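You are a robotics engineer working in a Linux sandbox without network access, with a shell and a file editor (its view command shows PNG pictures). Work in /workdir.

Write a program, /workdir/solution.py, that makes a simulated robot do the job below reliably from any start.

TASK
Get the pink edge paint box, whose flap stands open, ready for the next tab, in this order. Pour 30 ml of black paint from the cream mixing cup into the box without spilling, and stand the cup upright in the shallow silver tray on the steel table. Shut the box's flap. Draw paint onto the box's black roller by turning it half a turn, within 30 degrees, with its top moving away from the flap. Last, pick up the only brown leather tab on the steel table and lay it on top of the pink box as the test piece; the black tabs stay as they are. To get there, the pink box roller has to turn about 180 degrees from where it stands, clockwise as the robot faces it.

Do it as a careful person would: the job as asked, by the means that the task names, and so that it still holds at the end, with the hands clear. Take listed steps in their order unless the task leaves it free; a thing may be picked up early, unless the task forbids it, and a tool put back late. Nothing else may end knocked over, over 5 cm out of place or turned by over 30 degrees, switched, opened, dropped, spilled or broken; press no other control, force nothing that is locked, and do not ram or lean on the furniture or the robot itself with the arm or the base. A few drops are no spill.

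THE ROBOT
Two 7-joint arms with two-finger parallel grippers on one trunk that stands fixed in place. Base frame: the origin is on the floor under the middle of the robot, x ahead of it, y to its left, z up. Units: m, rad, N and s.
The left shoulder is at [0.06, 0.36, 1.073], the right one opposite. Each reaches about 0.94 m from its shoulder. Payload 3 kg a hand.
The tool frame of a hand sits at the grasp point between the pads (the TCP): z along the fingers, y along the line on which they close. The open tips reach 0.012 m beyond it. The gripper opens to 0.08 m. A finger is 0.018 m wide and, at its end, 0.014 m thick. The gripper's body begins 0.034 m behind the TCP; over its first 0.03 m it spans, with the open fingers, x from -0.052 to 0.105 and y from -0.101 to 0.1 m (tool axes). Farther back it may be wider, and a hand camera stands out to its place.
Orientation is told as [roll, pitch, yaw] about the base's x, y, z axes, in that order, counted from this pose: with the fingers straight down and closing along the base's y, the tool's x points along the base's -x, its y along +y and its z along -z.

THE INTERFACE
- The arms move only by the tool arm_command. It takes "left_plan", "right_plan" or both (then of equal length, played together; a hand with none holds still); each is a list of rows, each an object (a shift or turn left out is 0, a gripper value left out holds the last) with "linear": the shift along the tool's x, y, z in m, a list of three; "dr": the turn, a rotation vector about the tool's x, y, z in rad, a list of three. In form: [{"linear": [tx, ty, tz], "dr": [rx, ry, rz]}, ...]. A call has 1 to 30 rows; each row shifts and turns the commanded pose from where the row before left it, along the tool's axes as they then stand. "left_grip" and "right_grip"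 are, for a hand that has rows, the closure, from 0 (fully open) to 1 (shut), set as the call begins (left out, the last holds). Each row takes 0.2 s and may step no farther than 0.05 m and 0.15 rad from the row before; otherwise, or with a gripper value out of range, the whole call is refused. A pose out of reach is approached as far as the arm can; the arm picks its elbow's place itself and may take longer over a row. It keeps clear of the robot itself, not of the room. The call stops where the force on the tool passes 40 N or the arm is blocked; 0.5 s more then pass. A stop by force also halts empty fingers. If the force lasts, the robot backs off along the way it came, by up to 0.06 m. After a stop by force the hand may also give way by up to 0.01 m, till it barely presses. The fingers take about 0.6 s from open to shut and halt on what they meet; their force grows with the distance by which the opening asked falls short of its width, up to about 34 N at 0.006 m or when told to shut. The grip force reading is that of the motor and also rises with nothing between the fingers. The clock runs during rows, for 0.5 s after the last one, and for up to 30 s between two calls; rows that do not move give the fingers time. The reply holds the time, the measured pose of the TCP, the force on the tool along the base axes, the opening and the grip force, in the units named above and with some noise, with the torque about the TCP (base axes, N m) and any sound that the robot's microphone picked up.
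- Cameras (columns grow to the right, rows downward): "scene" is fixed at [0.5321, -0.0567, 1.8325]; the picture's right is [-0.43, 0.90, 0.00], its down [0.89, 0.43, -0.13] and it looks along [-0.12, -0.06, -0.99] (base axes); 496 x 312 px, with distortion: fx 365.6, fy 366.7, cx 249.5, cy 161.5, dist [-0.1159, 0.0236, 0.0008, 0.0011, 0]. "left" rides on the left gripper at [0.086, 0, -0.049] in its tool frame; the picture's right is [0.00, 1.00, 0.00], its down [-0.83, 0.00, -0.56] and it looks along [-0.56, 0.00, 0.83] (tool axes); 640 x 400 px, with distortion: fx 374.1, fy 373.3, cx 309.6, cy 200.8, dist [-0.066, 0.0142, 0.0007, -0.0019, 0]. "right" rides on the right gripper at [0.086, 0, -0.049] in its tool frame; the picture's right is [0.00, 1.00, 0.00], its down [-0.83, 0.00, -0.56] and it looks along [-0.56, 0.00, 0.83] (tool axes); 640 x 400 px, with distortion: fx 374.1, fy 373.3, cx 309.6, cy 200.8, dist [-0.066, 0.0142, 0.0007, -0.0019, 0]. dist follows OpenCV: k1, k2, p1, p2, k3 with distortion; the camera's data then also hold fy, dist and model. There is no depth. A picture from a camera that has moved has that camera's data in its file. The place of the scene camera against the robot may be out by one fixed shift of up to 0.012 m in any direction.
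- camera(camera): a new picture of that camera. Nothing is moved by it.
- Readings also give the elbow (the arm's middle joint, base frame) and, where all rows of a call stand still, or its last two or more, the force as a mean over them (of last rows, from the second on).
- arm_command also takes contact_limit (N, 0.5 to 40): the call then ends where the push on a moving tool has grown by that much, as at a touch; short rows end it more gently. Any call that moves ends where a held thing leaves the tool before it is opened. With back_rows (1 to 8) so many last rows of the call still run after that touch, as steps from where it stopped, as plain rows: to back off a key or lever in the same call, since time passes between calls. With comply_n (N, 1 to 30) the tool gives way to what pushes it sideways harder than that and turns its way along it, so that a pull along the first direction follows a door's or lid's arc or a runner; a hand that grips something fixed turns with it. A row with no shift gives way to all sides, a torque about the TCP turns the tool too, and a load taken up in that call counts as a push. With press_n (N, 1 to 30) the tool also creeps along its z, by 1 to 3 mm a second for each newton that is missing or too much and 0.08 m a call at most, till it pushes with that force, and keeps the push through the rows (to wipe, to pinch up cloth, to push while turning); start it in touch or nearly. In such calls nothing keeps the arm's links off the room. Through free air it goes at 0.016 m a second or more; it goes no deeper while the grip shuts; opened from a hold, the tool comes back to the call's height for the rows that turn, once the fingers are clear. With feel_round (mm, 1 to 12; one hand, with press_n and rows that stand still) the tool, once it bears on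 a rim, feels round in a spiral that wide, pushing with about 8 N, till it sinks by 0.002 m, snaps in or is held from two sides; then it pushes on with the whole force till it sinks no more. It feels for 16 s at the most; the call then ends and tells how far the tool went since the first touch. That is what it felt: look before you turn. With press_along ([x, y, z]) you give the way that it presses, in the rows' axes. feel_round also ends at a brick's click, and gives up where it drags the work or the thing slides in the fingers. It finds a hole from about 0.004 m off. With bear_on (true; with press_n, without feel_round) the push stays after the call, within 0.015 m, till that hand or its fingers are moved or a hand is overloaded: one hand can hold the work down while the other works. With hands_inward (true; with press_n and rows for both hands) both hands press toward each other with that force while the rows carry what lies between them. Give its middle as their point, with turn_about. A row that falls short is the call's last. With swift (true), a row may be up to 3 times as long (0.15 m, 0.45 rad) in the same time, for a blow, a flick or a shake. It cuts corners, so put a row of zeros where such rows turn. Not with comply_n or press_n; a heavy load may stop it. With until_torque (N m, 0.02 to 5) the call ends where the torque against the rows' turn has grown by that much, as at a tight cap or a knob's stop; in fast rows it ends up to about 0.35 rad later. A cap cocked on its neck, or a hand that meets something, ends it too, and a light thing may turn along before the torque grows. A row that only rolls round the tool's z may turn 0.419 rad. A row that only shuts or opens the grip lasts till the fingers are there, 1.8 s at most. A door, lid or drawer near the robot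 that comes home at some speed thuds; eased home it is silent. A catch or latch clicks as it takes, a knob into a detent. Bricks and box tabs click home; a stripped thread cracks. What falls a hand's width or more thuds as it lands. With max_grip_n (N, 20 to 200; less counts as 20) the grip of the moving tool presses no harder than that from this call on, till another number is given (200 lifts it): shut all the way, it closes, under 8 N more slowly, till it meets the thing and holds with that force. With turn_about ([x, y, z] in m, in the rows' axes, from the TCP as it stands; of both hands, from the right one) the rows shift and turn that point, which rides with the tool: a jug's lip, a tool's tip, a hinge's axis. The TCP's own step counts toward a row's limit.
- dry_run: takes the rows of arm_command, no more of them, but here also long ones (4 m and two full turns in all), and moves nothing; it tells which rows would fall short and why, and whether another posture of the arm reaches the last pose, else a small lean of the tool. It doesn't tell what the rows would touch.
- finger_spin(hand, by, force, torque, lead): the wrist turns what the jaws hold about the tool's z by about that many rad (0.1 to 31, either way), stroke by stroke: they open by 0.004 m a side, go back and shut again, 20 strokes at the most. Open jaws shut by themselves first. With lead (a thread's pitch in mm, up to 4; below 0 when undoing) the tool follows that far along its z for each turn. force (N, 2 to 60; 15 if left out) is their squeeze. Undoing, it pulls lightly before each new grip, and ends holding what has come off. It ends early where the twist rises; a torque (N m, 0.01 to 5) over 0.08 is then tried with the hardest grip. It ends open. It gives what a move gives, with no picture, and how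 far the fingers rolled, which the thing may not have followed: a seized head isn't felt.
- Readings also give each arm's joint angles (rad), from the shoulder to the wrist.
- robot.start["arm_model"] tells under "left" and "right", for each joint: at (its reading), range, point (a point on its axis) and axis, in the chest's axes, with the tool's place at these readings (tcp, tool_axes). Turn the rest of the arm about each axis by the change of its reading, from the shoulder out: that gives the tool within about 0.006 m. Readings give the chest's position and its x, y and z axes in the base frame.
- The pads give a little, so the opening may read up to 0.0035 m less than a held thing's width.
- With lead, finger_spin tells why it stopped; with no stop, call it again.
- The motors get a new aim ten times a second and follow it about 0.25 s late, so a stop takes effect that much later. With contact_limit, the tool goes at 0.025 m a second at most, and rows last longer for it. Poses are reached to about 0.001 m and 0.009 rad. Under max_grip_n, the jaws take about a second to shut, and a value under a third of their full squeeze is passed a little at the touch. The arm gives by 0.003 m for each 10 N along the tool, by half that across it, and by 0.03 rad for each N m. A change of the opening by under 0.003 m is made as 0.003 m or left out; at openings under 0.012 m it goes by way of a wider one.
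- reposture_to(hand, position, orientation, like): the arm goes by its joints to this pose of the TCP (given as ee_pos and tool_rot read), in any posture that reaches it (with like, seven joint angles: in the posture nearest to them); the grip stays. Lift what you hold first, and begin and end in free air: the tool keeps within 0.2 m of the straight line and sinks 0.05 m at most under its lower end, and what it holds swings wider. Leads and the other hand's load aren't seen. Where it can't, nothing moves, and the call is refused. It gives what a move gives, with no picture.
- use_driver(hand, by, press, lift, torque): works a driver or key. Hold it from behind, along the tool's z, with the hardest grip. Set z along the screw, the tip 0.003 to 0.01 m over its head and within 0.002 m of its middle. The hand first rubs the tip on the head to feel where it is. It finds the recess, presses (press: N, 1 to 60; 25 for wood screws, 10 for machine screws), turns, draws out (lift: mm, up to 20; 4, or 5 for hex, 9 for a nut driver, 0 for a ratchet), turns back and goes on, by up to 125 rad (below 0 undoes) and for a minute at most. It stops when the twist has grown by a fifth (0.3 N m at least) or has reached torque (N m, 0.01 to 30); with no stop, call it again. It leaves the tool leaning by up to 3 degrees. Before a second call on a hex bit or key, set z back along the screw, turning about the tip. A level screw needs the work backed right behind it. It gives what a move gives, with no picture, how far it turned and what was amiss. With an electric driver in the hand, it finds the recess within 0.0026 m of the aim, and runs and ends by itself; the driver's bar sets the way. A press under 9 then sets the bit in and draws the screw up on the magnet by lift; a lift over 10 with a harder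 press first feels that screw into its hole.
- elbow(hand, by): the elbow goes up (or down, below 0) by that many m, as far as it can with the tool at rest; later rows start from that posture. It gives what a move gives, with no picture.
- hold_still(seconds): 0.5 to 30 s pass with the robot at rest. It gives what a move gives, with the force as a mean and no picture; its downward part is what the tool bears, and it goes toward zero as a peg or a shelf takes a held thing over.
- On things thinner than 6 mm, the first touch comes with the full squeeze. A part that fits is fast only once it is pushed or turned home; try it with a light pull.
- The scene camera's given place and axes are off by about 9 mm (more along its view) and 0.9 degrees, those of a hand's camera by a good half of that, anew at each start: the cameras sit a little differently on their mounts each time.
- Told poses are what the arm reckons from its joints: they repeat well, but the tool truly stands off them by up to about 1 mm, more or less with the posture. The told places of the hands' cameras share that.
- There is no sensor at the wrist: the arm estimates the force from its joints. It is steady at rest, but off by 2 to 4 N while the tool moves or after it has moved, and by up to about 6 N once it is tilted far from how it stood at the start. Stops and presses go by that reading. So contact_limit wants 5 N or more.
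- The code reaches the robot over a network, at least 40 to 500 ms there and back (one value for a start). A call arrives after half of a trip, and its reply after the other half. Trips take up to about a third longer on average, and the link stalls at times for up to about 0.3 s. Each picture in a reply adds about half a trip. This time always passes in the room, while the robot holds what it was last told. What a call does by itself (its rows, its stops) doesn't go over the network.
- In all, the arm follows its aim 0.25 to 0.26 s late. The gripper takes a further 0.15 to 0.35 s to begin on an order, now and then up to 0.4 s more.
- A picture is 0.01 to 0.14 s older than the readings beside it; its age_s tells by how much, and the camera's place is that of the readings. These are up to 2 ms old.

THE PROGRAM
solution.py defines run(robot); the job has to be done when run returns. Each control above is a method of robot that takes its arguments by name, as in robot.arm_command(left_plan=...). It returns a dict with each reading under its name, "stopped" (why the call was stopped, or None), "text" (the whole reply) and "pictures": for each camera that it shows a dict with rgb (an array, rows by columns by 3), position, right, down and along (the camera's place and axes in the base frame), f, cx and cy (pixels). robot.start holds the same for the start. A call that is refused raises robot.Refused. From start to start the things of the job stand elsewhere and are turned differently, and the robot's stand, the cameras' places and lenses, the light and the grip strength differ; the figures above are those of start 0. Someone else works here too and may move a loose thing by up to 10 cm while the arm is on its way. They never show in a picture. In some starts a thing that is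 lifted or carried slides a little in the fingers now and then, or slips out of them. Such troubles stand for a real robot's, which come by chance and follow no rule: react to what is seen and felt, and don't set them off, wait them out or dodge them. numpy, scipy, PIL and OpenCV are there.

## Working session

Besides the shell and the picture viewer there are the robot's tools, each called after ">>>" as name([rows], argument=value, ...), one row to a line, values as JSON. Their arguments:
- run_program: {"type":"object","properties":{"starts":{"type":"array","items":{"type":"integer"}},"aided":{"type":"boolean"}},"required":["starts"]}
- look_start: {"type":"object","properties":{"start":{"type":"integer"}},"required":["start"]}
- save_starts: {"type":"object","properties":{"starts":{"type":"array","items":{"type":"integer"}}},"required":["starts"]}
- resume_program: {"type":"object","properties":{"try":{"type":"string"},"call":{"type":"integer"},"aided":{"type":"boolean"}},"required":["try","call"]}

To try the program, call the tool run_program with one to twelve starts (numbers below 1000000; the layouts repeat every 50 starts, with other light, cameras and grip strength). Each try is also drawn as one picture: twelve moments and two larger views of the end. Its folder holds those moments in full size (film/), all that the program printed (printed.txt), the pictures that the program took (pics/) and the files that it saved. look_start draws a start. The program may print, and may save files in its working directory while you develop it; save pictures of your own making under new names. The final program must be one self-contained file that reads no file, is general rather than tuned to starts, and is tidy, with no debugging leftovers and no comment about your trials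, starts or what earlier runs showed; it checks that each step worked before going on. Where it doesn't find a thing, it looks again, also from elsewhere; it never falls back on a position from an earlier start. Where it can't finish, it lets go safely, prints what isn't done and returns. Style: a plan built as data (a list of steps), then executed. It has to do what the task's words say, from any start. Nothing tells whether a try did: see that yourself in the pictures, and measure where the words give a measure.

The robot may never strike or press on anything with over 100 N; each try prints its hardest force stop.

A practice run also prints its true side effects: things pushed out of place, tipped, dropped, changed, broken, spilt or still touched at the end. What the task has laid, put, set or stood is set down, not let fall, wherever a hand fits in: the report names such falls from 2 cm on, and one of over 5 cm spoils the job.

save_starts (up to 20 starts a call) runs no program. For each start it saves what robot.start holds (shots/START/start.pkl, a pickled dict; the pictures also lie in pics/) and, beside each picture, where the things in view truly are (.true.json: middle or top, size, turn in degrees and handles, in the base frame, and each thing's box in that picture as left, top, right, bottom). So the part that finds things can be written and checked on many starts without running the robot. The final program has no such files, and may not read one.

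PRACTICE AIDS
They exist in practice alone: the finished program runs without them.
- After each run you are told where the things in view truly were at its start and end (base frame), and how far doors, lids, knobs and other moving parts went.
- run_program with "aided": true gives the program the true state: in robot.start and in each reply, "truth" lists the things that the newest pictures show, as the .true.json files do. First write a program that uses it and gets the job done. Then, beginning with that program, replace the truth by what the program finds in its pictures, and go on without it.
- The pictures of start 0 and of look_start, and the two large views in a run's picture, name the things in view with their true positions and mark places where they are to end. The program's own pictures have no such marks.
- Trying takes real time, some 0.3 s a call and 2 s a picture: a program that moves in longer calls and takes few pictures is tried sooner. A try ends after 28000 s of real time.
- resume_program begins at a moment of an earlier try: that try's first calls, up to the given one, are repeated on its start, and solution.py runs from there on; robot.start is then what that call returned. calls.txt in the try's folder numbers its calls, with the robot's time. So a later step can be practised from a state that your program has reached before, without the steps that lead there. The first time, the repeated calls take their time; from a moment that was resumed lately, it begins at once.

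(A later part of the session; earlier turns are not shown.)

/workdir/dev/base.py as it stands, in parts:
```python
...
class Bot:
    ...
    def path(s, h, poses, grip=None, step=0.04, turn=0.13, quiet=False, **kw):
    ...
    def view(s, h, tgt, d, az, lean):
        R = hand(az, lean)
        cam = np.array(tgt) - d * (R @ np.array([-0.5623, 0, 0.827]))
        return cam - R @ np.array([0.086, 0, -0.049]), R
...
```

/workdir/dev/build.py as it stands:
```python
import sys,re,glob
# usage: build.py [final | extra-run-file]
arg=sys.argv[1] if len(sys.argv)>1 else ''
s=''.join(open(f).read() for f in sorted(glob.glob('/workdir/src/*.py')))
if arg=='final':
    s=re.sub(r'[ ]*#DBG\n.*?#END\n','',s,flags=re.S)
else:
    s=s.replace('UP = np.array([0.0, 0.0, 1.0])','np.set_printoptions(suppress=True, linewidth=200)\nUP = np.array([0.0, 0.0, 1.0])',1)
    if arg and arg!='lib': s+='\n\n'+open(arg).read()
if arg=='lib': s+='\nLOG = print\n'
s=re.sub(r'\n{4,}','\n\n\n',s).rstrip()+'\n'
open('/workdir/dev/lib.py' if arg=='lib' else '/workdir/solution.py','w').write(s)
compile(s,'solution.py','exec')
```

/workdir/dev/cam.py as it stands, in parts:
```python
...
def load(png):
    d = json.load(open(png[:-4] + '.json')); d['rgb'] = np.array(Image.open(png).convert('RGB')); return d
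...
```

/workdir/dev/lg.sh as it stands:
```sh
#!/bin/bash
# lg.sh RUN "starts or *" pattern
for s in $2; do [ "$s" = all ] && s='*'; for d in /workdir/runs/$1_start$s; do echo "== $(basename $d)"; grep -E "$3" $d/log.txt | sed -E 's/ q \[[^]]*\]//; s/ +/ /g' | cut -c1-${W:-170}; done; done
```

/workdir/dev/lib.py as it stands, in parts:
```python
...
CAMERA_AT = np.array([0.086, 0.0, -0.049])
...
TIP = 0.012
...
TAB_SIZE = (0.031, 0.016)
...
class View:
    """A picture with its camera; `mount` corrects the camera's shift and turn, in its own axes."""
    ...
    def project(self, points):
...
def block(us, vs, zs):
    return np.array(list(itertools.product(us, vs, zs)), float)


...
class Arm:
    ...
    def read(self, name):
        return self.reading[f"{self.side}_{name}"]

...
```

```bash
cd /workdir && cat src/60_job.py
```

```text
# ---------------------------------------------------------------- finding things

PARK = {"left": np.array([0.45, 0.33, 1.12]), "right": np.array([0.45, -0.45, 1.12])}
WORKPLACE = np.array([0.62, 0.0, TABLE])
SWEEP = [np.array([x, y, TABLE]) for x, y in ((0.45, -0.18), (0.65, -0.18), (0.85, -0.18), (0.65, 0.1), (0.45, 0.1))]
# Views of the box, as (distance, azimuth, lean, aside), that together also tell how the camera sits on the hand.
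BOX_VIEWS = {"left": [(0.30, 180, 20, 0.08), (0.20, 165, 10, 0.0), (0.25, 90, 10, 0.06), (0.24, 15, 15, -0.04)],
             "right": [(0.30, 180, 30, 0.08), (0.20, 200, 20, 0.0), (0.25, 270, 15, 0.06), (0.26, 350, -10, 0.04)]}
CUP_AZIMUTH, CUP_LEAN = 350.0, 35.0


class Job:
    """The arms, and what is known so far."""

    def __init__(self, robot):
        self.robot = robot
        self.left, self.right = Arm(robot, "left"), Arm(robot, "right")
        self.box = self.tray = self.tab = self.cup_in_hand = self.cup_stood = self.full = None
        self.rolled, self.lag = 0.0, 1.5
        self.overview = View(robot.start["pictures"]["scene"])

    def scene(self):
        return View(self.robot.camera(camera="scene")["pictures"]["scene"])


def park(arm):
    arm.rise_to(0.95)
    arm.roam((PARK[arm.side], arm.azimuth, 0.0))


def watch_box(job, arm):
    """Put a hand where it sees the box and is out of the other arm's way."""
    arm.rise_to(0.95)
    arm.roam(arm.viewpoint(job.box.top, 0.55, 75 if arm.side == "left" else 285, -15))


def survey_box(job, arm):
    """Find the box and measure it from several sides, together with the mount of this arm's camera."""
    first, *others = BOX_VIEWS[arm.side]
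    rough = job.box.top if job.box else pink_place(job.scene())
    flap = job.box.flap if job.box else FLAP_OPEN
    for place in ([] if rough is None else [rough]) + [p + (BOX_TOP - TABLE) * UP for p in SWEEP]:
        arm.roam(arm.viewpoint(place, *first))
        views = [arm.look()]
        seen = pink_place(views[0])
        if seen is not None and np.linalg.norm(seen - place) > 0.04:
            arm.roam(arm.viewpoint(seen, *first))
            views = [arm.look()]
        box = spot_box(views[0], flap)
        if box:
            break
    else:
        raise Trouble("the pink box is not to be seen")
    for other in others:
        arm.roam(arm.viewpoint(box.top, *other))
        views.append(arm.look())
    job.box, mount, fitting = fit_box(views, box, arm.mount, calibrate=True)
    #DBG
    LOG(f"  box {job.box.top.round(4)} {job.box.yaw:.1f} mount {(1000 * mount).round(1)} fit {fitting:.2f} {TRUE(job, 'edge paint box', job.box.top)}")
    #END
    if fitting < 0.7:
        raise Trouble("the views of the box do not agree")
    arm.mount = mount


def box_shift(job, arm, least=0.0):
    """Look at the box again. Returns how far it has shifted, without end if unseen; less than `least` is not noted."""
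    view = arm.look()
    box, _, fitting = fit_box([view], job.box, arm.mount)
    if fitting < 0.6:
        spotted = spot_box(view, job.box.flap)
        if spotted:
            box, _, fitting = fit_box([view], spotted, arm.mount)
    #DBG
    LOG(f"  box again {box.top.round(4)} {box.yaw:.1f} fit {fitting:.2f} {TRUE(job, 'edge paint box', box.top)}")
    #END
    if fitting < 0.6:
        return math.inf
    shift = max(np.linalg.norm(box.at(0, v) - job.box.at(0, v)) for v in (-0.04, 0.04))
    if shift >= least:
        job.box = box
    return shift


def fingertips(job, arm, v, z, twist=0.0):
    """The pose with the fingertips at that spot of the box, closing across its hinge or twisted from there."""
    easy = 130.0 if arm.side == "left" else 290.0
    return job.box.at(0, v, z + TIP), easy + wrap(job.box.yaw + twist - easy, 180), 0.0


def hover_over_box(job, arm, v, twist=0.0, **options):
    """Bring the fingers over that spot of the box, following the box if it has been moved."""
    arm.rise_to(BOX_TOP + 0.08)
    for height in (0.07, 0.2, 0.07, 0.2, 0.07):
        arm.reach(fingertips(job, arm, v, height, twist), **options)
        if box_shift(job, arm) < 0.01 and height < 0.1:
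            return
    raise Trouble("the box is not to be found again")


def survey_left(job):
    park(job.right)
    survey_box(job, job.left)
    park(job.left)


def survey_right(job):
    survey_box(job, job.right)


# ---------------------------------------------------------------- the cup and the paint

POUR_SECONDS = 5.0


def look_for_cup(job, arm, first):
    def places():
        yield from first
        park(arm)
        yield from rough_cups(job.scene(), WORKPLACE, 0.45, 0.003)
        yield from SWEEP

    for place in places():
        rim = np.array([place[0], place[1], TABLE + CUP_HEIGHT])
        if not 0.3 < np.linalg.norm(rim[:2] - SHOULDER["right"][:2]) < 0.95 or rim[1] > 0.1:
            continue
        arm.rise_to(0.95)
        arm.roam(arm.viewpoint(rim, 0.28, CUP_AZIMUTH, 15))
        cup = standing_cup(arm.look(), rim, 0.15)
        if cup:
            return cup
    raise Trouble("the cup is not to be seen")


def cup_grasp(cup, above=0.0):
    """The pose with the pads on both sides of the cup, just under its rim."""
    return cup.rim + (above - 0.013) * UP - 0.002 * hand_axes(CUP_AZIMUTH, CUP_LEAN)[:, 2], CUP_AZIMUTH, CUP_LEAN


def held_cup(job, pose=None):
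    """The cup in the right hand, with that hand as it stands or at this pose."""
    place, axes = job.right.measured() if pose is None else (pose[0], hand_axes(*pose[1:]))
    return replace(job.cup_in_hand, rim=place + axes @ job.cup_in_hand.rim, axis=axes @ job.cup_in_hand.axis)


def note_held(job, cup):
    place, axes = job.right.measured()
    job.cup_in_hand = replace(cup, rim=axes.T @ (cup.rim - place), axis=axes.T @ cup.axis)


def check_hold(job):
    if job.right.read("opening") < 0.05:
        job.cup_in_hand = None
        raise Trouble("the cup has slipped out of the hand")


def measure_paint(job):
    """Look into the held cup, which is upright: note how it sits in the hand, and return the ml in it."""
    check_hold(job)
    for reaches in ((14, 9, 6, 4, 4), (30, 20, 12, 7, 4, 4), (45, 30, 18, 10, 6, 4, 4)):
        cup = fit_cup(job.right.look(), held_cup(job), (0.005, 0.003, 0.05, 0.02), reaches)
        if cup:
            note_held(job, cup)
            #DBG
            LOG(f"  held {(1000 * job.cup_in_hand.rim).round(1)} lean {upright_lean(job):.2f} side {np.degrees(job.cup_in_hand.axis[1]):.2f} depth {1000 * cup.depth:.2f} ml {millilitres(cup.depth):.2f} {TRUE(job, 'mixing cup', cup.rim - cup.axis * .045)}")
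            #END
            return millilitres(cup.depth)
        job.right.wait(1.0)
    raise Trouble("the paint in the cup cannot be measured")


def upright_lean(job):
    return math.degrees(math.atan2(job.cup_in_hand.axis[0], -job.cup_in_hand.axis[2]))


def carrying(job, rim, azimuth, tilt=0.0):
    """The pose that has the middle of the held cup's rim there, with the cup tilted forward by `tilt`."""
    lean = upright_lean(job) - tilt
    return rim - hand_axes(azimuth, lean) @ job.cup_in_hand.rim, azimuth, lean


def pouring(job, lip, tilt):
    """The pose that has the held cup's lip there, tilted along the box's hinge."""
    azimuth = 360 + wrap(job.box.yaw, 180)
    forward = heading(azimuth) * math.cos(math.radians(tilt)) - UP * math.sin(math.radians(tilt))
    return carrying(job, lip - CUP_RADIUS * forward, azimuth, tilt)


def pick_up_cup(job):
    arm = job.right
    if job.cup_in_hand:
        return
    places = [job.cup_stood.rim] if job.cup_stood else rough_cups(job.overview, WORKPLACE, 0.45, 0.003)
    cup = look_for_cup(job, arm, places)
    for _ in range(5):
        job.cup_stood = cup
        arm.reach(cup_grasp(cup, 0.06), opening=FULL_OPENING, max_grip_n=200)
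        seen = standing_cup(arm.look(), cup.rim, 0.04)
        #DBG
        LOG(f"  cup {cup.rim.round(4)} {TRUE(job, 'mixing cup', cup.rim)} hover {seen and TRUE(job, 'mixing cup', seen.rim)}")
        #END
        if seen and np.linalg.norm(seen.rim - cup.rim) < 0.01:
            break
        cup = seen or look_for_cup(job, arm, [cup.rim])
    else:
        raise Trouble("the cup does not stay in its place")
    job.cup_stood = cup = seen
    arm.reach(cup_grasp(cup, 0.035))
    blocked = arm.go(cup_grasp(cup), contact_limit=TOUCH + 2)
    between = not blocked and fit_cup(arm.look(), cup, (0.005, 0.003, 0.01, 0.001), (14, 9, 6, 4))
    if between and np.linalg.norm((between.rim - cup.rim)[:2]) < 0.004:
        arm.wait(1.6, opening=0.0)
    if not 0.055 < arm.read("opening") < 0.075:
        arm.wait(1.0, opening=FULL_OPENING)
        arm.go(cup_grasp(cup, 0.08), speed=0.1)
        raise Trouble("the cup was not between the fingers")
    note_held(job, replace(between, squash=0.05))
    arm.reach(arm.raised(0.02), arm.raised(0.11), speed=0.08)
    measure_paint(job)


def tip_cup(job, tilt, onset):
    """Tilt the cup that far over the fill opening until it stops running, and bring it back upright."""
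    def lip(ahead=0.0, above=0.0):
        return job.box.at(-0.012, 0.037, 0.047) + ahead * heading(wrap(job.box.yaw, 180)) + above * UP

    arm, start = job.right, job.right.pose
    dry = min(onset - 12, 50.0)
    for _ in range(4):
        arm.reach(pouring(job, lip(0.12, 0.11), min(dry, 35.0)), pouring(job, lip(0.05, 0.08), dry), speed=0.1, spin=18)
        if box_shift(job, job.left, 0.006) < 0.006:
            break
    else:
        raise Trouble("the box does not stay in its place")
    arm.reach(pouring(job, lip(0.0, 0.03), dry), pouring(job, lip(0.0, 0.008), dry + 3), speed=0.06, spin=10)
    down = [pouring(job, lip(), t) for t in np.linspace(onset - 4, tilt, 6)]
    try:
        arm.reach(down[0], speed=0.03, spin=8)
        arm.reach(*down[1:], spin=3)
        arm.wait(POUR_SECONDS)
        #DBG
        LOG(f"  tilt {tilt:.2f} onset {onset:.2f} {TRUE(job, 'mixing cup', held_cup(job).rim - held_cup(job).axis * .045)}")
        #END
    finally:
        arm.go(*down[::-1], pouring(job, lip(0.0, 0.008), dry + 3), *[pouring(job, lip(0.0, 0.008), dry + 3)] * 5, spin=12)
    arm.reach(pouring(job, lip(0.0, 0.03), dry), pouring(job, lip(0.05, 0.08), dry),
              pouring(job, lip(0.12, 0.11), min(dry, 35.0)), start, speed=0.1, spin=18)


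def pour(job):
    pick_up_cup(job)
    watch_box(job, job.left)
    arm = job.right
    arm.rise_to(BOX_TOP + 0.12, speed=0.08)
    rim = job.box.top + [0.0, 0.0, 0.14] + max(0.16, 0.52 - job.box.top[0]) * heading(0)
    arm.reach(carrying(job, rim, CUP_AZIMUTH), speed=0.1, spin=10)
    arm.wait(1.0)
    left = measure_paint(job)
    if job.full is None:
        job.full = left
    for _ in range(5):
        missing = DOSE - (job.full - left)
        if missing < 1.5:
            break
        wanted = left - (missing - 6 if missing > 15 else missing)
        tilt = tilt_to_keep(wanted) + job.lag
        tip_cup(job, tilt, tilt_to_keep(left))
        arm.wait(3.0)
        before, left = left, measure_paint(job)
        job.lag = np.clip(tilt - tilt_to_keep(left), -3, 6) if before - left > 1.5 else job.lag + 1.0
        #DBG
        LOG(f"  poured {job.full - left:.2f} of {job.full:.1f}, wanted {job.full - wanted:.2f}, lag {job.lag:.2f}")
        #END
    print(f"Poured {job.full - left:.1f} ml.")
    if abs(job.full - left - DOSE) > 4:
        raise Trouble(f"{job.full - left:.0f} ml went into the box")


def hidden_by_cup(job, view):
    """Mask of what the held cup and the fingers cover in the right hand's picture."""
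    mask = np.zeros(view.rgb.shape[:2], np.uint8)
    rim = held_cup(job).outlines(view)[0]
    cv2.fillConvexPoly(mask, cv2.convexHull((rim + 12 * outward(rim)).astype(np.int32)), 1)
    return mask


def look_for_tray(job, first):
    def places():
        yield from (tray.middle for tray in first)
        yield from (tray.middle for tray in rough_trays(job.scene(), WORKPLACE, 0.45, 0.003))
        yield from SWEEP[1:3]

    arm = job.right
    for place in places():
        if not 0.55 < np.linalg.norm(place[:2] - SHOULDER["right"][:2]) < 1.0:
            continue
        arm.go(carrying(job, np.array([place[0], place[1], TABLE + 0.3]) - 0.14 * heading(CUP_AZIMUTH), CUP_AZIMUTH),
               speed=0.12, spin=10)
        view = arm.look()
        trays = rough_trays(view, place, 0.12, 0.002, hidden=hidden_by_cup(job, view))
        if trays:
            return trays[0]
    raise Trouble("the tray is not to be seen")


def in_tray(tray, place):
    """A place in the tray's own axes."""
    return (turn(UP * math.radians(tray.yaw)).T @ (place - tray.middle))[:2]


def set_cup_down(job, foot, azimuth):
    """Lower the held cup until it stands at `foot`, and let go of it."""
    arm = job.right
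    arm.reach(carrying(job, foot + (CUP_HEIGHT + 0.022) * UP, azimuth), speed=0.08, spin=10)
    for _ in range(2):
        met = arm.lower_to_touch(arm.aim[2] - (held_cup(job).foot[2] - foot[2]) - 0.008, speed=0.01)
        #DBG
        LOG(f"  foot {held_cup(job).foot.round(4)} met {met} {TRUE(job, 'mixing cup', held_cup(job).rim - held_cup(job).axis * .045)}")
        #END
        if met and held_cup(job).foot[2] < foot[2] + 0.006:
            break
    else:
        arm.go(arm.raised(0.05), speed=0.08)
        raise Trouble("the cup did not come to stand at the right height")
    job.cup_stood, job.cup_in_hand = held_cup(job), None
    arm.wait(1.2, opening=FULL_OPENING)
    arm.go(arm.raised(0.035), speed=0.05)
    arm.go(arm.raised(0.04), speed=0.1)


def stand_cup_in_tray(job):
    pick_up_cup(job)
    arm = job.right
    for _ in range(4):
        job.tray = look_for_tray(job, [job.tray] if job.tray else rough_trays(job.overview, WORKPLACE, 0.45, 0.003))
        #DBG
        LOG(f"  tray {TRUE(job, 'drying tray', job.tray.middle)}")
        #END
        nearer = np.clip(0.1 * in_tray(job.tray, SHOULDER["right"]), [-0.025, -0.012], [0.025, 0.012])
        foot = job.tray.middle + turn(UP * math.radians(job.tray.yaw)) @ [*nearer, TABLE + 0.001 - TRAY_RIM]
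        arm.reach(carrying(job, foot + (CUP_HEIGHT + 0.06) * UP, 360.0), speed=0.12, spin=10)
        measure_paint(job)
        view = arm.look()
        shape = outline(np.array(TRAY_SIZE) - 0.003, 0.012, job.tray.yaw)
        score = match_outlines(view, job.tray.middle, 0.006, 0.001, [shape], hidden_by_cup(job, view))[0][0]
        #DBG
        LOG(f"  tray still {score:.2f}")
        #END
        if score > 0.2:
            break
    else:
        raise Trouble("the tray does not stay in its place")
    set_cup_down(job, foot, 360.0)
    arm.roam(arm.viewpoint(job.tray.middle, 0.3, CUP_AZIMUTH, 25))
    view = arm.look()
    cup, trays = standing_cup(view, job.cup_stood.rim, 0.03), rough_trays(view, job.tray.middle, 0.05, 0.002, 0.5)
    if not cup or not trays or (np.abs(in_tray(trays[0], cup.foot)) > np.array(TRAY_SIZE) / 2 - 0.03).any():
        raise Trouble("the cup is not seen standing in the tray")
    watch_box(job, arm)


# ---------------------------------------------------------------- the flap and the roller

# The closed fingers' way, as (v, z) of their tips, from behind the open flap to just over the shut one.
FLAP_WAY = [(-0.04, 0.035), (0.015, 0.035), (0.025, 0.03), (0.035, 0.02), (0.043, 0.01)]
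ROLLER_STROKES = 4
ROLLER_PRESS = 0.0015


def flap_covers_opening(job, view):
    spots = job.box.place([(u, v, 0.0) for u in np.linspace(-0.03, 0.03, 9) for v in np.linspace(0.02, 0.052, 7)])
    columns, rows = np.clip(view.project(spots).round().astype(int), 0, np.array(view.rgb.shape[1::-1]) - 1).T
    return pink_patch(view)[rows, columns].mean() > 0.85


def shut_flap(job):
    arm = job.left
    hover_over_box(job, arm, FLAP_WAY[0][0], opening=0.0, max_grip_n=20)
    arm.reach(*[fingertips(job, arm, v, z) for v, z in FLAP_WAY], speed=0.04)
    for _ in range(2):
        met = arm.lower_to_touch(BOX_TOP + TIP - 0.005, speed=0.01)
        shut = met and met < BOX_TOP + TIP + 0.003
        if shut:
            break
    arm.go(arm.raised(0.03), fingertips(job, arm, 0.02, 0.1), speed=0.1)
    #DBG
    LOG(f"  flap met {met} {TRUE(job, 'pink paint box flap')}")
    #END
    if not shut or not flap_covers_opening(job, arm.look()):
        raise Trouble("the flap is not shut")
    job.box = replace(job.box, flap=0.0)


def turn_roller(job):
    """Stroke the roller's top away from the flap with the closed fingers."""
    arm, top = job.left, 0.005
    hover_over_box(job, arm, ROLLER_V, opening=0.0)
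    stroke = math.radians(ROLLER_TURN) * ROLLER_RADIUS / ROLLER_STROKES
    for _ in range(ROLLER_STROKES + 3):
        length = min(stroke, math.radians(ROLLER_TURN - job.rolled) * ROLLER_RADIUS)
        if length < 0.003:
            break
        arm.reach(fingertips(job, arm, ROLLER_V + length / 2, top + 0.008), speed=0.08)
        met = arm.lower_to_touch(BOX_TOP + TIP + top - 0.004, speed=0.01)
        if met and met < BOX_TOP + TIP + top + 0.003:
            arm.go(arm.raised(-ROLLER_PRESS), speed=0.005)
            start = arm.measured()[0]
            #DBG
            LOG(f"  pressed {start[2] - met:.4f} {arm.read('contact_force')}")
            #END
            arm.go((arm.aim + job.box.at(0, -length) - job.box.top, arm.azimuth, 0.0), speed=0.015)
            job.rolled += math.degrees((start - arm.measured()[0]) @ heading(job.box.yaw + 90) / ROLLER_RADIUS)
        arm.go(arm.raised(0.009), speed=0.03)
        #DBG
        LOG(f"  roller met {met} rolled {job.rolled:.1f} {TRUE(job, 'pink box roller')}")
        #END
    arm.go(fingertips(job, arm, 0.0, 0.1), speed=0.1)
    if box_shift(job, arm) > 0.02 or abs(job.rolled - ROLLER_TURN) > 15:
        raise Trouble("the roller has not followed the fingers")
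    print(f"Turned the roller by {job.rolled:.0f} degrees.")
```

```bash
cd /workdir && cat src/20_cam.py src/40_things.py; W=150 dev/lg.sh 025 "44 9" "^  pinch|^  free|^  laid"; ls runs/025_start44 runs/025_start44/pics | head -80
```

```text
# ---------------------------------------------------------------- pictures

class View:
    """A picture with its camera; `mount` corrects the camera's shift and turn, in its own axes."""

    def __init__(self, picture, mount=np.zeros(6)):
        self.picture = picture
        self.rgb = np.asarray(picture["rgb"], np.float32)
        u, _, vt = np.linalg.svd(np.column_stack([picture["right"], picture["down"], picture["along"]]))
        self.told = (np.array(picture["position"], float), u @ vt)
        self.focal = np.array([picture["f"], picture.get("fy", picture["f"])], float)
        self.middle = np.array([picture["cx"], picture["cy"]], float)
        self.dist = np.array(picture.get("dist", np.zeros(5)), float)
        self.remount(mount)

    def remount(self, mount):
        self.position = self.told[0] + self.told[1] @ mount[:3]
        self.axes = self.told[1] @ turn(mount[3:6])

    def project(self, points):
        c = (np.asarray(points, float) - self.position) @ self.axes
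        depth = np.maximum(c[..., 2], 1e-3)
        x, y = np.clip(c[..., 0] / depth, -1.5, 1.5), np.clip(c[..., 1] / depth, -1.5, 1.5)
        k1, k2, p1, p2, k3 = self.dist
        r2 = x * x + y * y
        gain = 1 + r2 * (k1 + r2 * (k2 + r2 * k3))
        bent = [x * gain + 2 * p1 * x * y + p2 * (r2 + 2 * x * x), y * gain + p1 * (r2 + 2 * y * y) + 2 * p2 * x * y]
        return np.stack(bent, -1) * self.focal + self.middle

    def on_level(self, pixels, z):
        """Where the rays of these pixels meet the height z."""
        lens = np.array([[self.focal[0], 0, self.middle[0]], [0, self.focal[1], self.middle[1]], [0, 0, 1]])
        flat = cv2.undistortPoints(np.asarray(pixels, float).reshape(-1, 1, 2), lens, self.dist).reshape(-1, 2)
        rays = np.c_[flat, np.ones(len(flat))] @ self.axes.T
        return self.position + rays * ((z - self.position[2]) / np.minimum(rays[:, 2:], -1e-3))

    def shows(self, pixels, margin=2):
        rows, columns = self.rgb.shape[:2]
        return ((pixels >= margin) & (pixels <= np.array([columns, rows]) - 1 - margin)).all(-1)

    def level_map(self, middle, half, cell, hidden=None):
        """The picture laid flat at the height of `middle`, rows along x: colours, which are seen, places."""
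        steps = np.arange(-round(half / cell), round(half / cell) + 1) * cell
        places = middle + np.stack(np.meshgrid(steps, steps, [0.0], indexing="ij"), -1)[:, :, 0]
        pixels = self.project(places).astype(np.float32)
        colours = cv2.remap(self.rgb, pixels[..., 0], pixels[..., 1], cv2.INTER_LINEAR, borderMode=cv2.BORDER_REPLICATE)
        seen = self.shows(pixels)
        if hidden is not None:
            seen &= cv2.remap(hidden, pixels[..., 0], pixels[..., 1], cv2.INTER_NEAREST) == 0
        return colours, seen, places


def across(image, pixels, normals, reach):
    """Profiles of an image through these pixels, along their normals, in half pixels."""
    spots = pixels[:, None] + np.arange(-reach, reach + 0.1, 0.5)[:, None] * normals[:, None]
    return map_coordinates(image, [spots[..., 1], spots[..., 0]], order=1, mode="nearest")


def slope(profiles):
    return 2 * gaussian_filter1d(profiles, 1.5, axis=1, order=1, mode="nearest")


def strongest(profiles, pixels, normals):
    """The pixel, to a fraction, at which each profile is highest, and that height."""
    i = np.clip(profiles.argmax(1), 1, profiles.shape[1] - 2)
    a, b, c = (profiles[np.arange(len(i)), i + k] for k in (-1, 0, 1))
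    steps = i + np.clip(0.5 * (a - c) / np.minimum(a - 2 * b + c, -1e-9), -1, 1) - profiles.shape[1] // 2
    return pixels + 0.5 * steps[:, None] * normals, b


def softened(errors, scale):
    """Errors whose squares grow only slowly beyond `scale`, so that strays count for little."""
    return np.sign(errors) * scale * np.sqrt(np.log1p((errors / scale) ** 2))


def outline(size, corner, yaw=0.0, count=120):
    """Evenly spread points and outward normals of a level rectangle with rounded corners."""
    angles = np.radians(np.arange(0.5, 361))
    rays = np.c_[np.cos(angles), np.sin(angles), 0 * angles]
    fine = corner * rays + np.sign(rays) * (np.r_[size, 0] / 2 - corner)
    way = np.r_[0, np.cumsum(np.linalg.norm(np.diff(fine, axis=0), axis=1))]
    spots = np.linspace(0, way[-1], count, endpoint=False)
    points, normals = (np.column_stack([np.interp(spots, way, c) for c in a.T]) for a in (fine, rays))
    axes = turn(UP * math.radians(yaw))
    return points @ axes.T, normals @ axes.T


def circle(radius):
    return outline((2 * radius, 2 * radius), radius)


def match_outlines(view, middle, half, cell, shapes, hidden=None, count=1):
    """The places within `half` of `middle` where edges run along one of the shapes: (score, place, shape's index)."""
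    border = max(np.abs(points).max() for points, _ in shapes) + 2 * cell
    colours, seen, places = view.level_map(middle, half + border, cell, hidden)
    logs = np.log(gaussian_filter(colours, (0.8, 0.8, 0)) + 20)
    layers = np.stack([logs.mean(-1), 2 * (logs[..., :2].mean(-1) - logs[..., 2])], -1)
    steps = np.gradient(layers, axis=0) + 1j * np.gradient(layers, axis=1)
    edges = seen * (steps ** 2).sum(-1) / ((np.abs(steps) ** 2).sum(-1) + 0.02 ** 2)
    size = 2 * round(half / cell) + 1
    first = (len(edges) - size) // 2
    scores = np.zeros((len(shapes), size, size), np.float32)
    real, imag = edges.real.astype(np.float32), edges.imag.astype(np.float32)
    for score, (points, normals) in zip(scores, shapes):
        for (i, j), (x, y) in zip(first + np.round(points[:, :2] / cell).astype(int), normals[:, :2]):
            score += (x * x - y * y) * real[i:i + size, j:j + size] + 2 * x * y * imag[i:i + size, j:j + size]
        score /= len(points)
    best, places = scores.max(0), places[first:first + size, first:first + size]
    matches = []
    for _ in range(count):
        i, j = np.unravel_index(best.argmax(), best.shape)
        matches.append((float(best[i, j]), places[i, j], int(scores[:, i, j].argmax())))
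        best[np.linalg.norm(places - places[i, j], axis=-1) < 0.03] = -1
    return matches


# ---------------------------------------------------------------- the tray and the tab

@dataclass
class Flat:
    """Something flat: its middle and the heading of its long side."""
    middle: np.ndarray
    yaw: float


TRAY_YAWS = np.arange(0.0, 180.0, 3.0)
TRAY_SHAPES = [outline(np.array(TRAY_SIZE) - 0.003, 0.012, yaw) for yaw in TRAY_YAWS]


def rough_trays(view, middle, half, cell, least=0.6, hidden=None):
    rim = np.array([middle[0], middle[1], TRAY_RIM])
    matches = match_outlines(view, rim, half, cell, TRAY_SHAPES, hidden, count=3)
    #DBG
    LOG(f"  tray {[(round(s, 2), p[:2].round(3).tolist(), float(TRAY_YAWS[k])) for s, p, k in matches]}")
    #END
    return [Flat(place, TRAY_YAWS[k]) for score, place, k in matches if score > least]


def brownness(rgb):
    red, green, blue = np.moveaxis(rgb, -1, 0)
    return np.minimum(1.5 * (red - green), np.minimum(red - blue, 5 * (green - blue) + 20)) / (red + 30)


def brown_tabs(view, middle, half, cell=0.0007):
    """The brown patches of a tab's size that lie at the height of `middle`, the brownest first."""
    colours, seen, places = view.level_map(middle, half, cell)
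    cast = np.median(view.rgb[::4, ::4].reshape(-1, 3) / (view.rgb[::4, ::4].reshape(-1, 3).mean(1, keepdims=True) + 1), axis=0)
    brown = gaussian_filter(brownness(colours / np.clip(cast, 0.85, 1.15)), 1.0) * seen
    tabs = []
    for level in (0.1, 0.15, 0.2, 0.28, 0.36, 0.44):
        _, labels, stats, _ = cv2.connectedComponentsWithStats((brown > level).astype(np.uint8))
        for k in np.flatnonzero(np.abs(stats[:, 4] * cell ** 2 / (0.9 * np.prod(TAB_SIZE)) - 1) < 0.45):
            patch = labels == k
            points = places[patch]
            spreads, axes = np.linalg.eigh(np.cov(points[:, :2].T))
            misfit = np.abs(3.7 * np.sqrt(spreads[::-1]) / TAB_SIZE - 1).max()
            near, round_it = (cv2.dilate(patch.astype(np.uint8), np.ones((2 * round(r / cell) + 1,) * 2)) for r in (0.002, 0.006))
            contrast = np.median(brown[patch]) - np.median(brown[round_it > near])
            if misfit < 0.25 and contrast > 0.16 and seen[near > 0].all():
                tabs.append((contrast - misfit, Flat(points.mean(0), bearing(axes[:, 1]))))
    #DBG
    LOG(f"  tabs {[(round(float(s), 2), t.middle[:2].round(4).tolist(), round(t.yaw)) for s, t in sorted(tabs, key=lambda t: -t[0])[:4]]}")
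    #END
    return [tab for _, tab in sorted(tabs, key=lambda scored: -scored[0])]


== 025_start44
 pinch tips 0.7501 lying [0.8 1.1] seat -3.1 opening 0.0301 TRUE err [ 3. 0.8 -3.8] yaw -80.0 tilt 8
 pinch tips 0.7504 lying [0.2 0.2] seat -3.1 opening 0.0301 TRUE err [ 3.3 0.9 -3.5] yaw -80.0 tilt 8
 pinch tips 0.7502 lying [0.6 0.6] seat -0.0 opening 0.0304 TRUE err [ 3.2 1. -3.7] yaw -80.0 tilt 1
 pinch tips 0.7503 lying [0.5 0.2] seat -2.9 opening 0.03 TRUE err [ 3.4 0.3 -3.8] yaw -80.0 tilt 9
 pinch tips 0.7511 lying [0.5 0.5] seat 0.1 opening 0.0303 TRUE err [ 3. 0.8 -2.6] yaw -80.0 tilt 4
 pinch tips 0.7502 lying [ 0.3 -0. ] seat -2.2 opening 0.03 TRUE err [ 3.4 1.2 -3.7] yaw -80.0 tilt 9
 pinch tips 0.7507 lying [0.7 0.4] seat -2.7 opening 0.0301 TRUE err [ 2.9 0.4 -3.5] yaw -80.0 tilt 8
 pinch tips 0.7504 lying [ 0.3 -0. ] seat -2.2 opening 0.03 TRUE err [ 3.4 1.1 -4.7] yaw -79.0 tilt 8
 pinch tips 0.7503 lying [-0.2 0.1] seat -2.6 opening 0.0304 TRUE err [ 3.1 1.1 -2.6] yaw -79.0 tilt 2
 pinch tips 0.7501 lying [0.3 0.3] seat -2.7 opening 0.0301 TRUE err [ 3. 1.1 -3.8] yaw -79.0 tilt 8
 pinch tips 0.7505 lying [0.5 0.2] seat -3.0 opening 0.0301 TRUE err [ 2.8 1.2 -3.5] yaw -79.0 tilt 8
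 pinch tips 0.7505 lying [0.6 0.3] seat -2.8 opening 0.0303 TRUE err [ 3.8 0.3 -2.7] yaw -79.0 tilt 4
 pinch tips 0.7504 lying [0.6 0.6] seat -0.1 opening 0.0304 TRUE err [ 2.6 1. -0.6] yaw -79.0 tilt 0
 laid TRUE err [-0.1 1. 1. ] yaw 175.0 tilt 0
== 025_start9
 pinch tips 0.7507 lying [-0.3 -0.6] seat 1.1 opening 0.0298 TRUE err [ 4. 2. -4.3] yaw 128.0 tilt 6
 pinch tips 0.7507 lying [-0.4 -0.7] seat -5.3 opening 0.0301 TRUE err [ 3.5 2.5 -2.3] yaw 129.0 tilt 1
 pinch tips 0.7505 lying [ 0. -0.3] seat 0.1 opening 0.0301 TRUE err [ 2.8 2.2 -2.3] yaw 129.0 tilt 0
 pinch tips 0.7507 lying [-0.3 -0.6] seat 2.5 opening 0.0301 TRUE err [ 3. 2.2 -3.3] yaw 129.0 tilt 1
 pinch tips 0.7505 lying [-0.3 -0.3] seat 3.7 opening 0.0304 TRUE err [ 3.5 2.3 -4.5] yaw 130.0 tilt 2
 laid TRUE err [0.3 0.3 1. ] yaw -4.0 tilt 0
runs/025_start44:
calls.txt
film
film.png
log.txt
pics
printed.txt
solution.py

runs/025_start44/pics:
000_left.json
000_left.png
000_right.json
000_right.png
000_scene.json
000_scene.png
002_scene.json
002_scene.png
004_left.json
004_left.png
006_left.json
006_left.png
009_left.json
009_left.png
011_left.json
011_left.png
015_right.json
015_right.png
017_right.json
017_right.png
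020_right.json
020_right.png
022_right.json
022_right.png
027_left.json
027_left.png
032_left.json
032_left.png
034_left.json
034_left.png
061_left.json
061_left.png
063_left.json
063_left.png
066_left.json
066_left.png
072_left.json
072_left.png
075_left.json
075_left.png
079_left.json
079_left.png
086_left.json
086_left.png
088_left.json
088_left.png
093_left.json
093_left.png
099_left.json
099_left.png
101_left.json
101_left.png
106_left.json
106_left.png
112_left.json
112_left.png
114_left.json
114_left.png
119_left.json
119_left.png
125_left.json
125_left.png
127_left.json
127_left.png
131_left.json
131_left.png
137_left.json
137_left.png
140_left.json
140_left.png
```

```bash
cd /workdir && cat dev/t_free.py; python - <<'E'
from PIL import Image
import numpy as np
fs=[('44',n) for n in ('072','075','086','088','099','101','112','114')]
ims=[Image.open(f'runs/025_start{s}/pics/{n}_left.png').crop((210,100,410,220)).resize((600,360),Image.LANCZOS) for s,n in fs]
W=Image.new('RGB',(1200,1440))
for i,im in enumerate(ims): W.paste(im,((i%2)*600,(i//2)*360))
W.save('/tmp/m.png')
E
```

```text
import sys,glob,json; sys.path.insert(0,'dev')
from lib import *
import lib; lib.LOG=lambda *a:0
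def pic(f):
    d=json.load(open(f[:-4]+'.json')); d['rgb']=cv2.imread(f)[...,::-1]; return d
fs=[json.load(open(f))['f'] for f in glob.glob('shots/*/pics/*left.json')]
print(min(fs),max(fs))
r=[]
for f in glob.glob('shots/*/pics/*left.json'):
    d=json.load(open(f)); 
    c=np.array([.012-.086,0,.012-.004+.049]); dn=np.array([-.827,0,-.5623])
    r.append(d['cy']+d['fy']*(c@dn)/(c@CAMERA_ALONG))
print('row of edge at h=4', np.round(np.sort(r)[[0,25,-3,-2,-1]]))
out=[]
for f,m in [('020_start16/pics/122',(.596,.24)),('020_start34/pics/153',(.473,-.054)),('020_start34/pics/138',(.577,.29)),('018_start0/pics/0',None),('020_start2/pics/1',None),('020_start24/pics/1',None),('020_start18/pics/1',None),('020_start44/pics/1',None)]:
    for g in sorted(glob.glob(f'runs/{f}*_left.png'))[::-1]:
        v=View(pic(g))
        if not 0.85<v.position[2]<0.9: continue
        mid=v.on_level([v.middle],.752)[0]
        t=brown_tabs(v,mid,.1)
        if t: break
    else: continue
    col,seen,pl=v.level_map(t[0].middle,.1,.001)
    lg=np.log(gaussian_filter(col.mean(-1),1.0)+20)
    e=np.hypot(*np.gradient(lg))
    im=col.copy(); im2=np.dstack([255*(e>.03),255*(e>.05),255*(e>.08)])*seen[...,None]
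    out.append(np.vstack([im*seen[...,None],im2]))
cv2.imwrite('/tmp/m.png',np.hstack(out)[...,::-1].astype(np.uint8))
```

View /tmp/m.png

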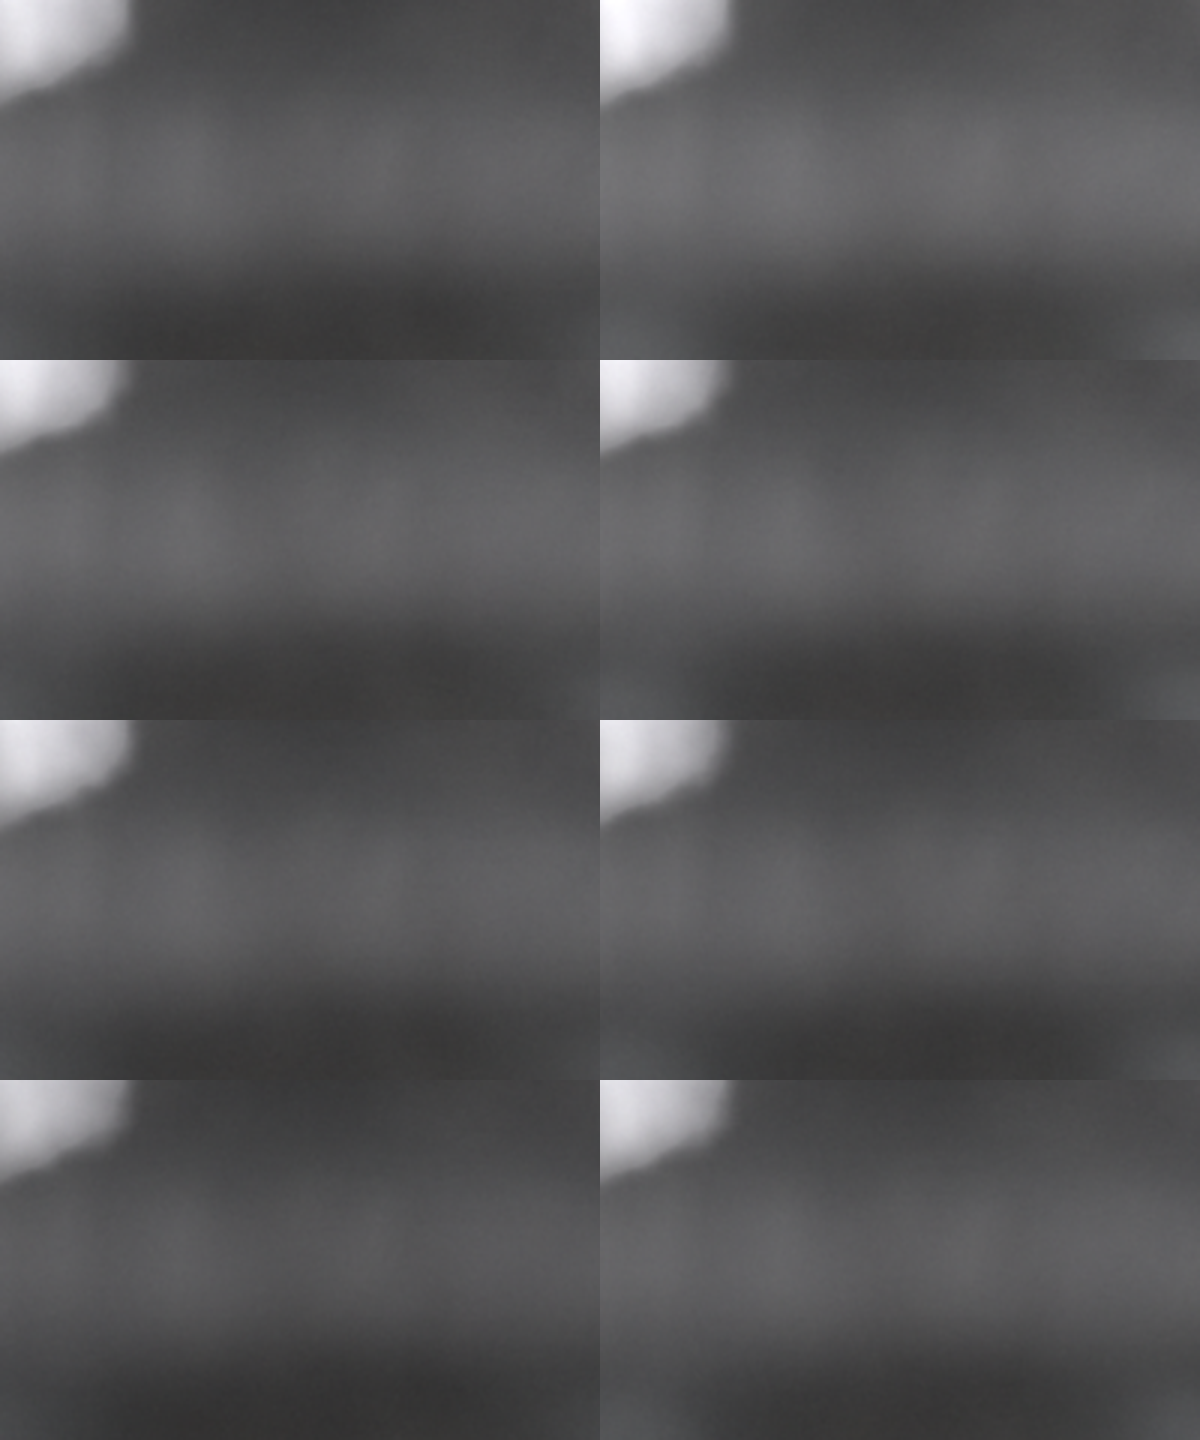

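```bash
cd /workdir && python - <<'E'
from PIL import Image
import numpy as np
fs=[('44',n) for n in ('072','075','086','088','099','101','112','114')]
ims=[Image.open(f'runs/025_start{s}/pics/{n}_left.png').crop((170,280,470,400)).resize((600,240),Image.LANCZOS) for s,n in fs]
W=Image.new('RGB',(1200,960))
for i,im in enumerate(ims): W.paste(im,((i%2)*600,(i//2)*240))
W.save('/tmp/m.png')
E
```

```text
(no output)
```

View /tmp/m.png

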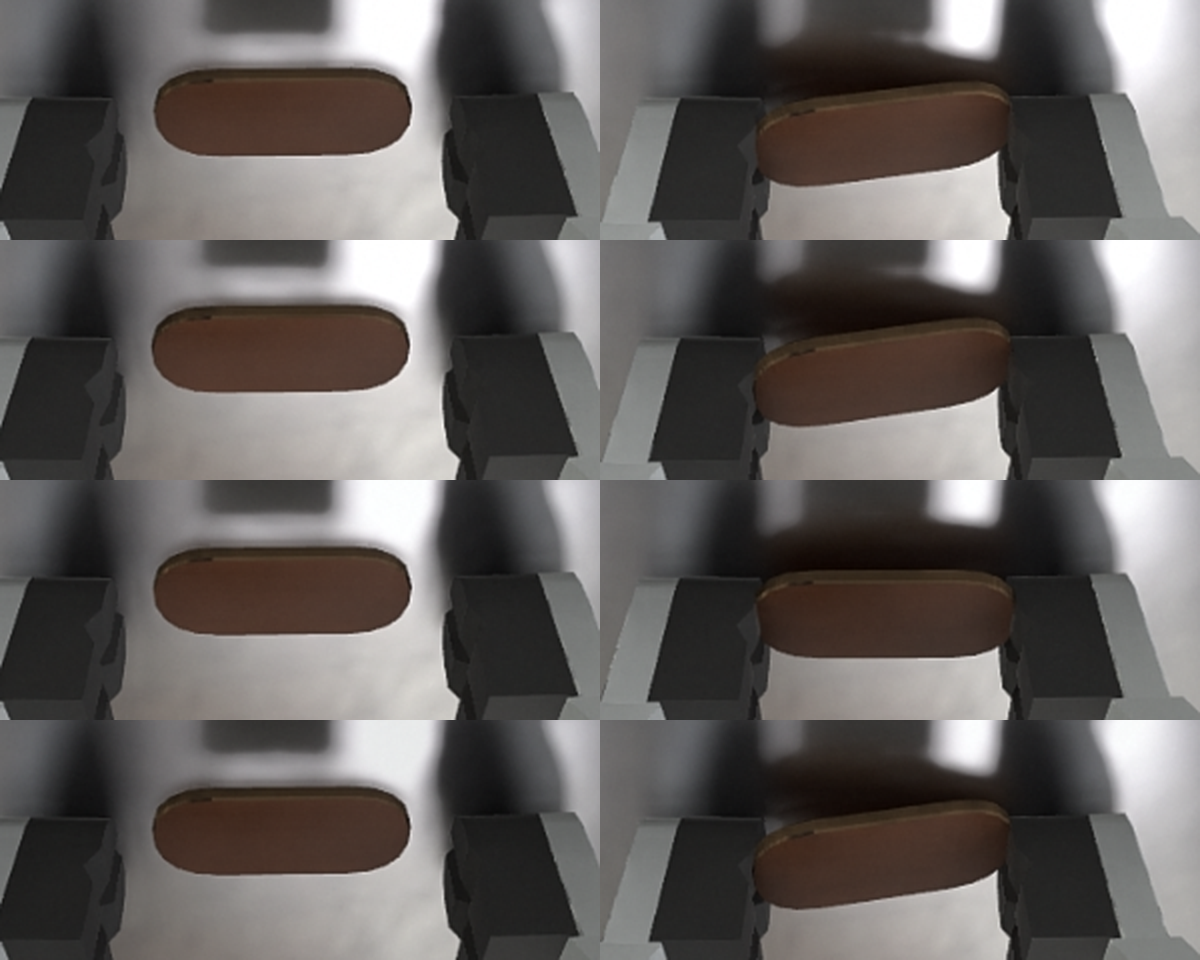

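```bash
cd /workdir && python dev/build.py lib && cat > dev/t_seat.py <<'E'
import sys,glob,json,re; sys.path.insert(0,'dev')
from lib import *
import lib; lib.LOG=lambda *a:0
def pic(f):
    d=json.load(open(f[:-4]+'.json')); d['rgb']=cv2.imread(f)[...,::-1]; return d
def edge(view, x, sign, sig=2):
    d=view.picture
    R=view.told[1]
    camaxes=np.array([[0,1,0],[-.827,0,-.5623],[-.5623,0,.827]]).T
    axes=R@camaxes.T; place=view.told[0]-axes@CAMERA_AT
    warmth=view.rgb[...,0]-view.rgb[...,2]
    heights, sides = np.arange(-0.004, 0.01, 0.0001), np.linspace(0.003, 0.007, 12)
    spots = block([x], np.r_[-sides, sides], TIP - heights)
    px=view.project(place + spots @ axes.T)
    profiles = map_coordinates(warmth, px.T[::-1], order=1, mode="nearest")
    steps = sign*gaussian_filter1d(profiles.reshape(2, len(sides), -1).mean(1), sig, order=1, mode="nearest")
    halves = heights[steps.argmax(1)]
    return halves.mean() + (halves - halves.mean()) * TAB_SIZE[0] / 2 / sides.mean(), place
for run in sys.argv[1:]:
    log=open(f'runs/{run}/log.txt').read()
    m=np.array([float(x) for x in re.search(r'mount \[([^\]]*)\]',log).group(1).split()])/1000
    truths=re.findall(r'pinch .*err \[([^\]]*)\].*tilt (\d+)',log)
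    low=[]
    for f in sorted(glob.glob(f'runs/{run}/pics/*_left.png')):
        v=View(pic(f),m)
        e,p=edge(v,.012,1)
        if p[2]<0.766: low.append((e,edge(v,-.004,-1)[0]))
    print(run)
    for k,(t,tilt) in enumerate(truths):
        h=-float(t.split()[2]); dl=15.5*math.sin(math.radians(int(tilt)))
        a,b=low[2*k],low[2*k+1]
        print(f' true ends {h-1-dl:.1f} {h-1+dl:.1f}  near lying {(1000*a[0]).round(1)} rise {np.sort(1000*(b[0]-a[0])).round(1)}  far lying {(1000*a[1]).round(1)} rise {np.sort(1000*(b[1]-a[1])).round(1)}')
E
python dev/t_seat.py 025_start44 025_start9 025_start16; ls runs | tail -30; cat runs/020_start34/printed.txt
```

```text
025_start44
 true ends 0.6 5.0  near lying [-0. -0.] rise [0.9 5.3]  far lying [0.9 0.9] rise [1.  5.4]
 true ends 0.3 4.7  near lying [-0.7 -0.4] rise [0.7 6. ]  far lying [0.6 0.3] rise [1.2 5.6]
 true ends 2.4 3.0  near lying [-0.1 -0.4] rise [3.1 3.4]  far lying [0.9 0.6] rise [3.2 3.5]
 true ends 0.4 5.2  near lying [ 0.1 -0.5] rise [1.1 5.5]  far lying [0.9 0.6] rise [1.1 5.8]
 true ends 0.5 2.7  near lying [-0.2  0.1] rise [2.1 4.5]  far lying [0.8 1.1] rise [0.6 3.3]
 true ends 0.3 5.1  near lying [ 3.2 -2.4] rise [2.1 3. ]  far lying [0.6 0.6] rise [1.1 5.8]
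 true ends 0.3 4.7  near lying [ 0.3 -0.6] rise [1.3 5.1]  far lying [0.9 0.6] rise [1.1 5.8]
 true ends 1.5 5.9  near lying [ 3.2 -2.4] rise [2.1 3.3]  far lying [0.6 0.6] rise [1.5 5.9]
 true ends 1.1 2.1  near lying [-0.5 -0.5] rise [-1.   5.8]  far lying [0.6 0.6] rise [0.8 2.3]
 true ends 0.6 5.0  near lying [-0.3 -0.3] rise [0.8 5.5]  far lying [0.7 0.7] rise [1.1 5.5]
 true ends 0.3 4.7  near lying [-0.5 -0.5] rise [0.9 5.6]  far lying [0.6 0.3] rise [1.3 5.4]
 true ends 0.6 2.8  near lying [ 0.2 -0.4] rise [2.6 3.8]  far lying [0.9 0.6] rise [0.9 3. ]
 true ends -0.4 -0.4  near lying [-0.3 -0.3] rise [0. 0.]  far lying [0.8 0.5] rise [0. 0.]
025_start9
 true ends 1.7 4.9  near lying [-1.3 -1.3] rise [1.9 5.4]  far lying [ 3. -7.] rise [-3.5  1.5]
 true ends 1.0 1.6  near lying [-1.3 -1.6] rise [1.9 2.2]  far lying [-0.4 -0.4] rise [-3.7 -1.9]
 true ends 1.3 1.3  near lying [-0.8 -1.4] rise [0.9 1.8]  far lying [ 2.3 -6. ] rise [-7.4  5.3]
 true ends 2.0 2.6  near lying [-1.1 -1.4] rise [2.7 3. ]  far lying [ 1.9 -6.7] rise [-4.9  3.4]
 true ends 3.0 4.0  near lying [-1.3 -1.3] rise [3.7 4.3]  far lying [ 2.6 -6.6] rise [-2.2  4.3]
025_start16
 true ends 2.9 2.9  near lying [-1.1  1.3] rise [1.6 2.8]  far lying [0.1 0.1] rise [2.5 2.8]
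013_start0
014_start0
015_start0
016_start9
017_start9
018_start0
018_start18
018_start39
019_start18
020_start1
020_start16
020_start18
020_start2
020_start21
020_start24
020_start34
020_start44
021_start2
021_start4
022_start2
022_start47
022_start9
023_start29
023_start47
024_start29
024_start47
025_start16
025_start18
025_start44
025_start9
Poured 31.9 ml.
Turned the roller by 179 degrees.
Trying to lay the brown tab on the box: the left hand did not get there (stopped in row 12 (left hand): the held thing left the tool; the commanded pose is now the measured one).
Trying to lay the brown tab on the box: the tab is not in the fingers.
Trying to lay the brown tab on the box: the tab is not in the fingers.
Trying to lay the brown tab on the box: the tab is not in the fingers.
Trying to lay the brown tab on the box: the tab is not in the fingers.
Not done: lay the brown tab on the box.
```

```bash
cd /workdir && python - <<'E'
from PIL import Image
import numpy as np,glob,json
fs=[]
for r in ('025_start9','025_start16','024_start29','024_start47','022_start2','021_start4'):
    l=[f for f in sorted(glob.glob(f'runs/{r}/pics/*_left.png')) if json.load(open(f[:-4]+'.json'))['position'][2]<0.816]
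    print(r,len(l))
    fs+=l[-2:]
ims=[Image.open(f).crop((170,300,470,400)).resize((600,200),Image.LANCZOS) for f in fs]
W=Image.new('RGB',(1200,200*((len(ims)+1)//2)))
for i,im in enumerate(ims): W.paste(im,((i%2)*600,(i//2)*200))
W.save('/tmp/m.png')
E
```

```text
025_start9 10
025_start16 2
024_start29 0
024_start47 0
022_start2 0
021_start4 0
```

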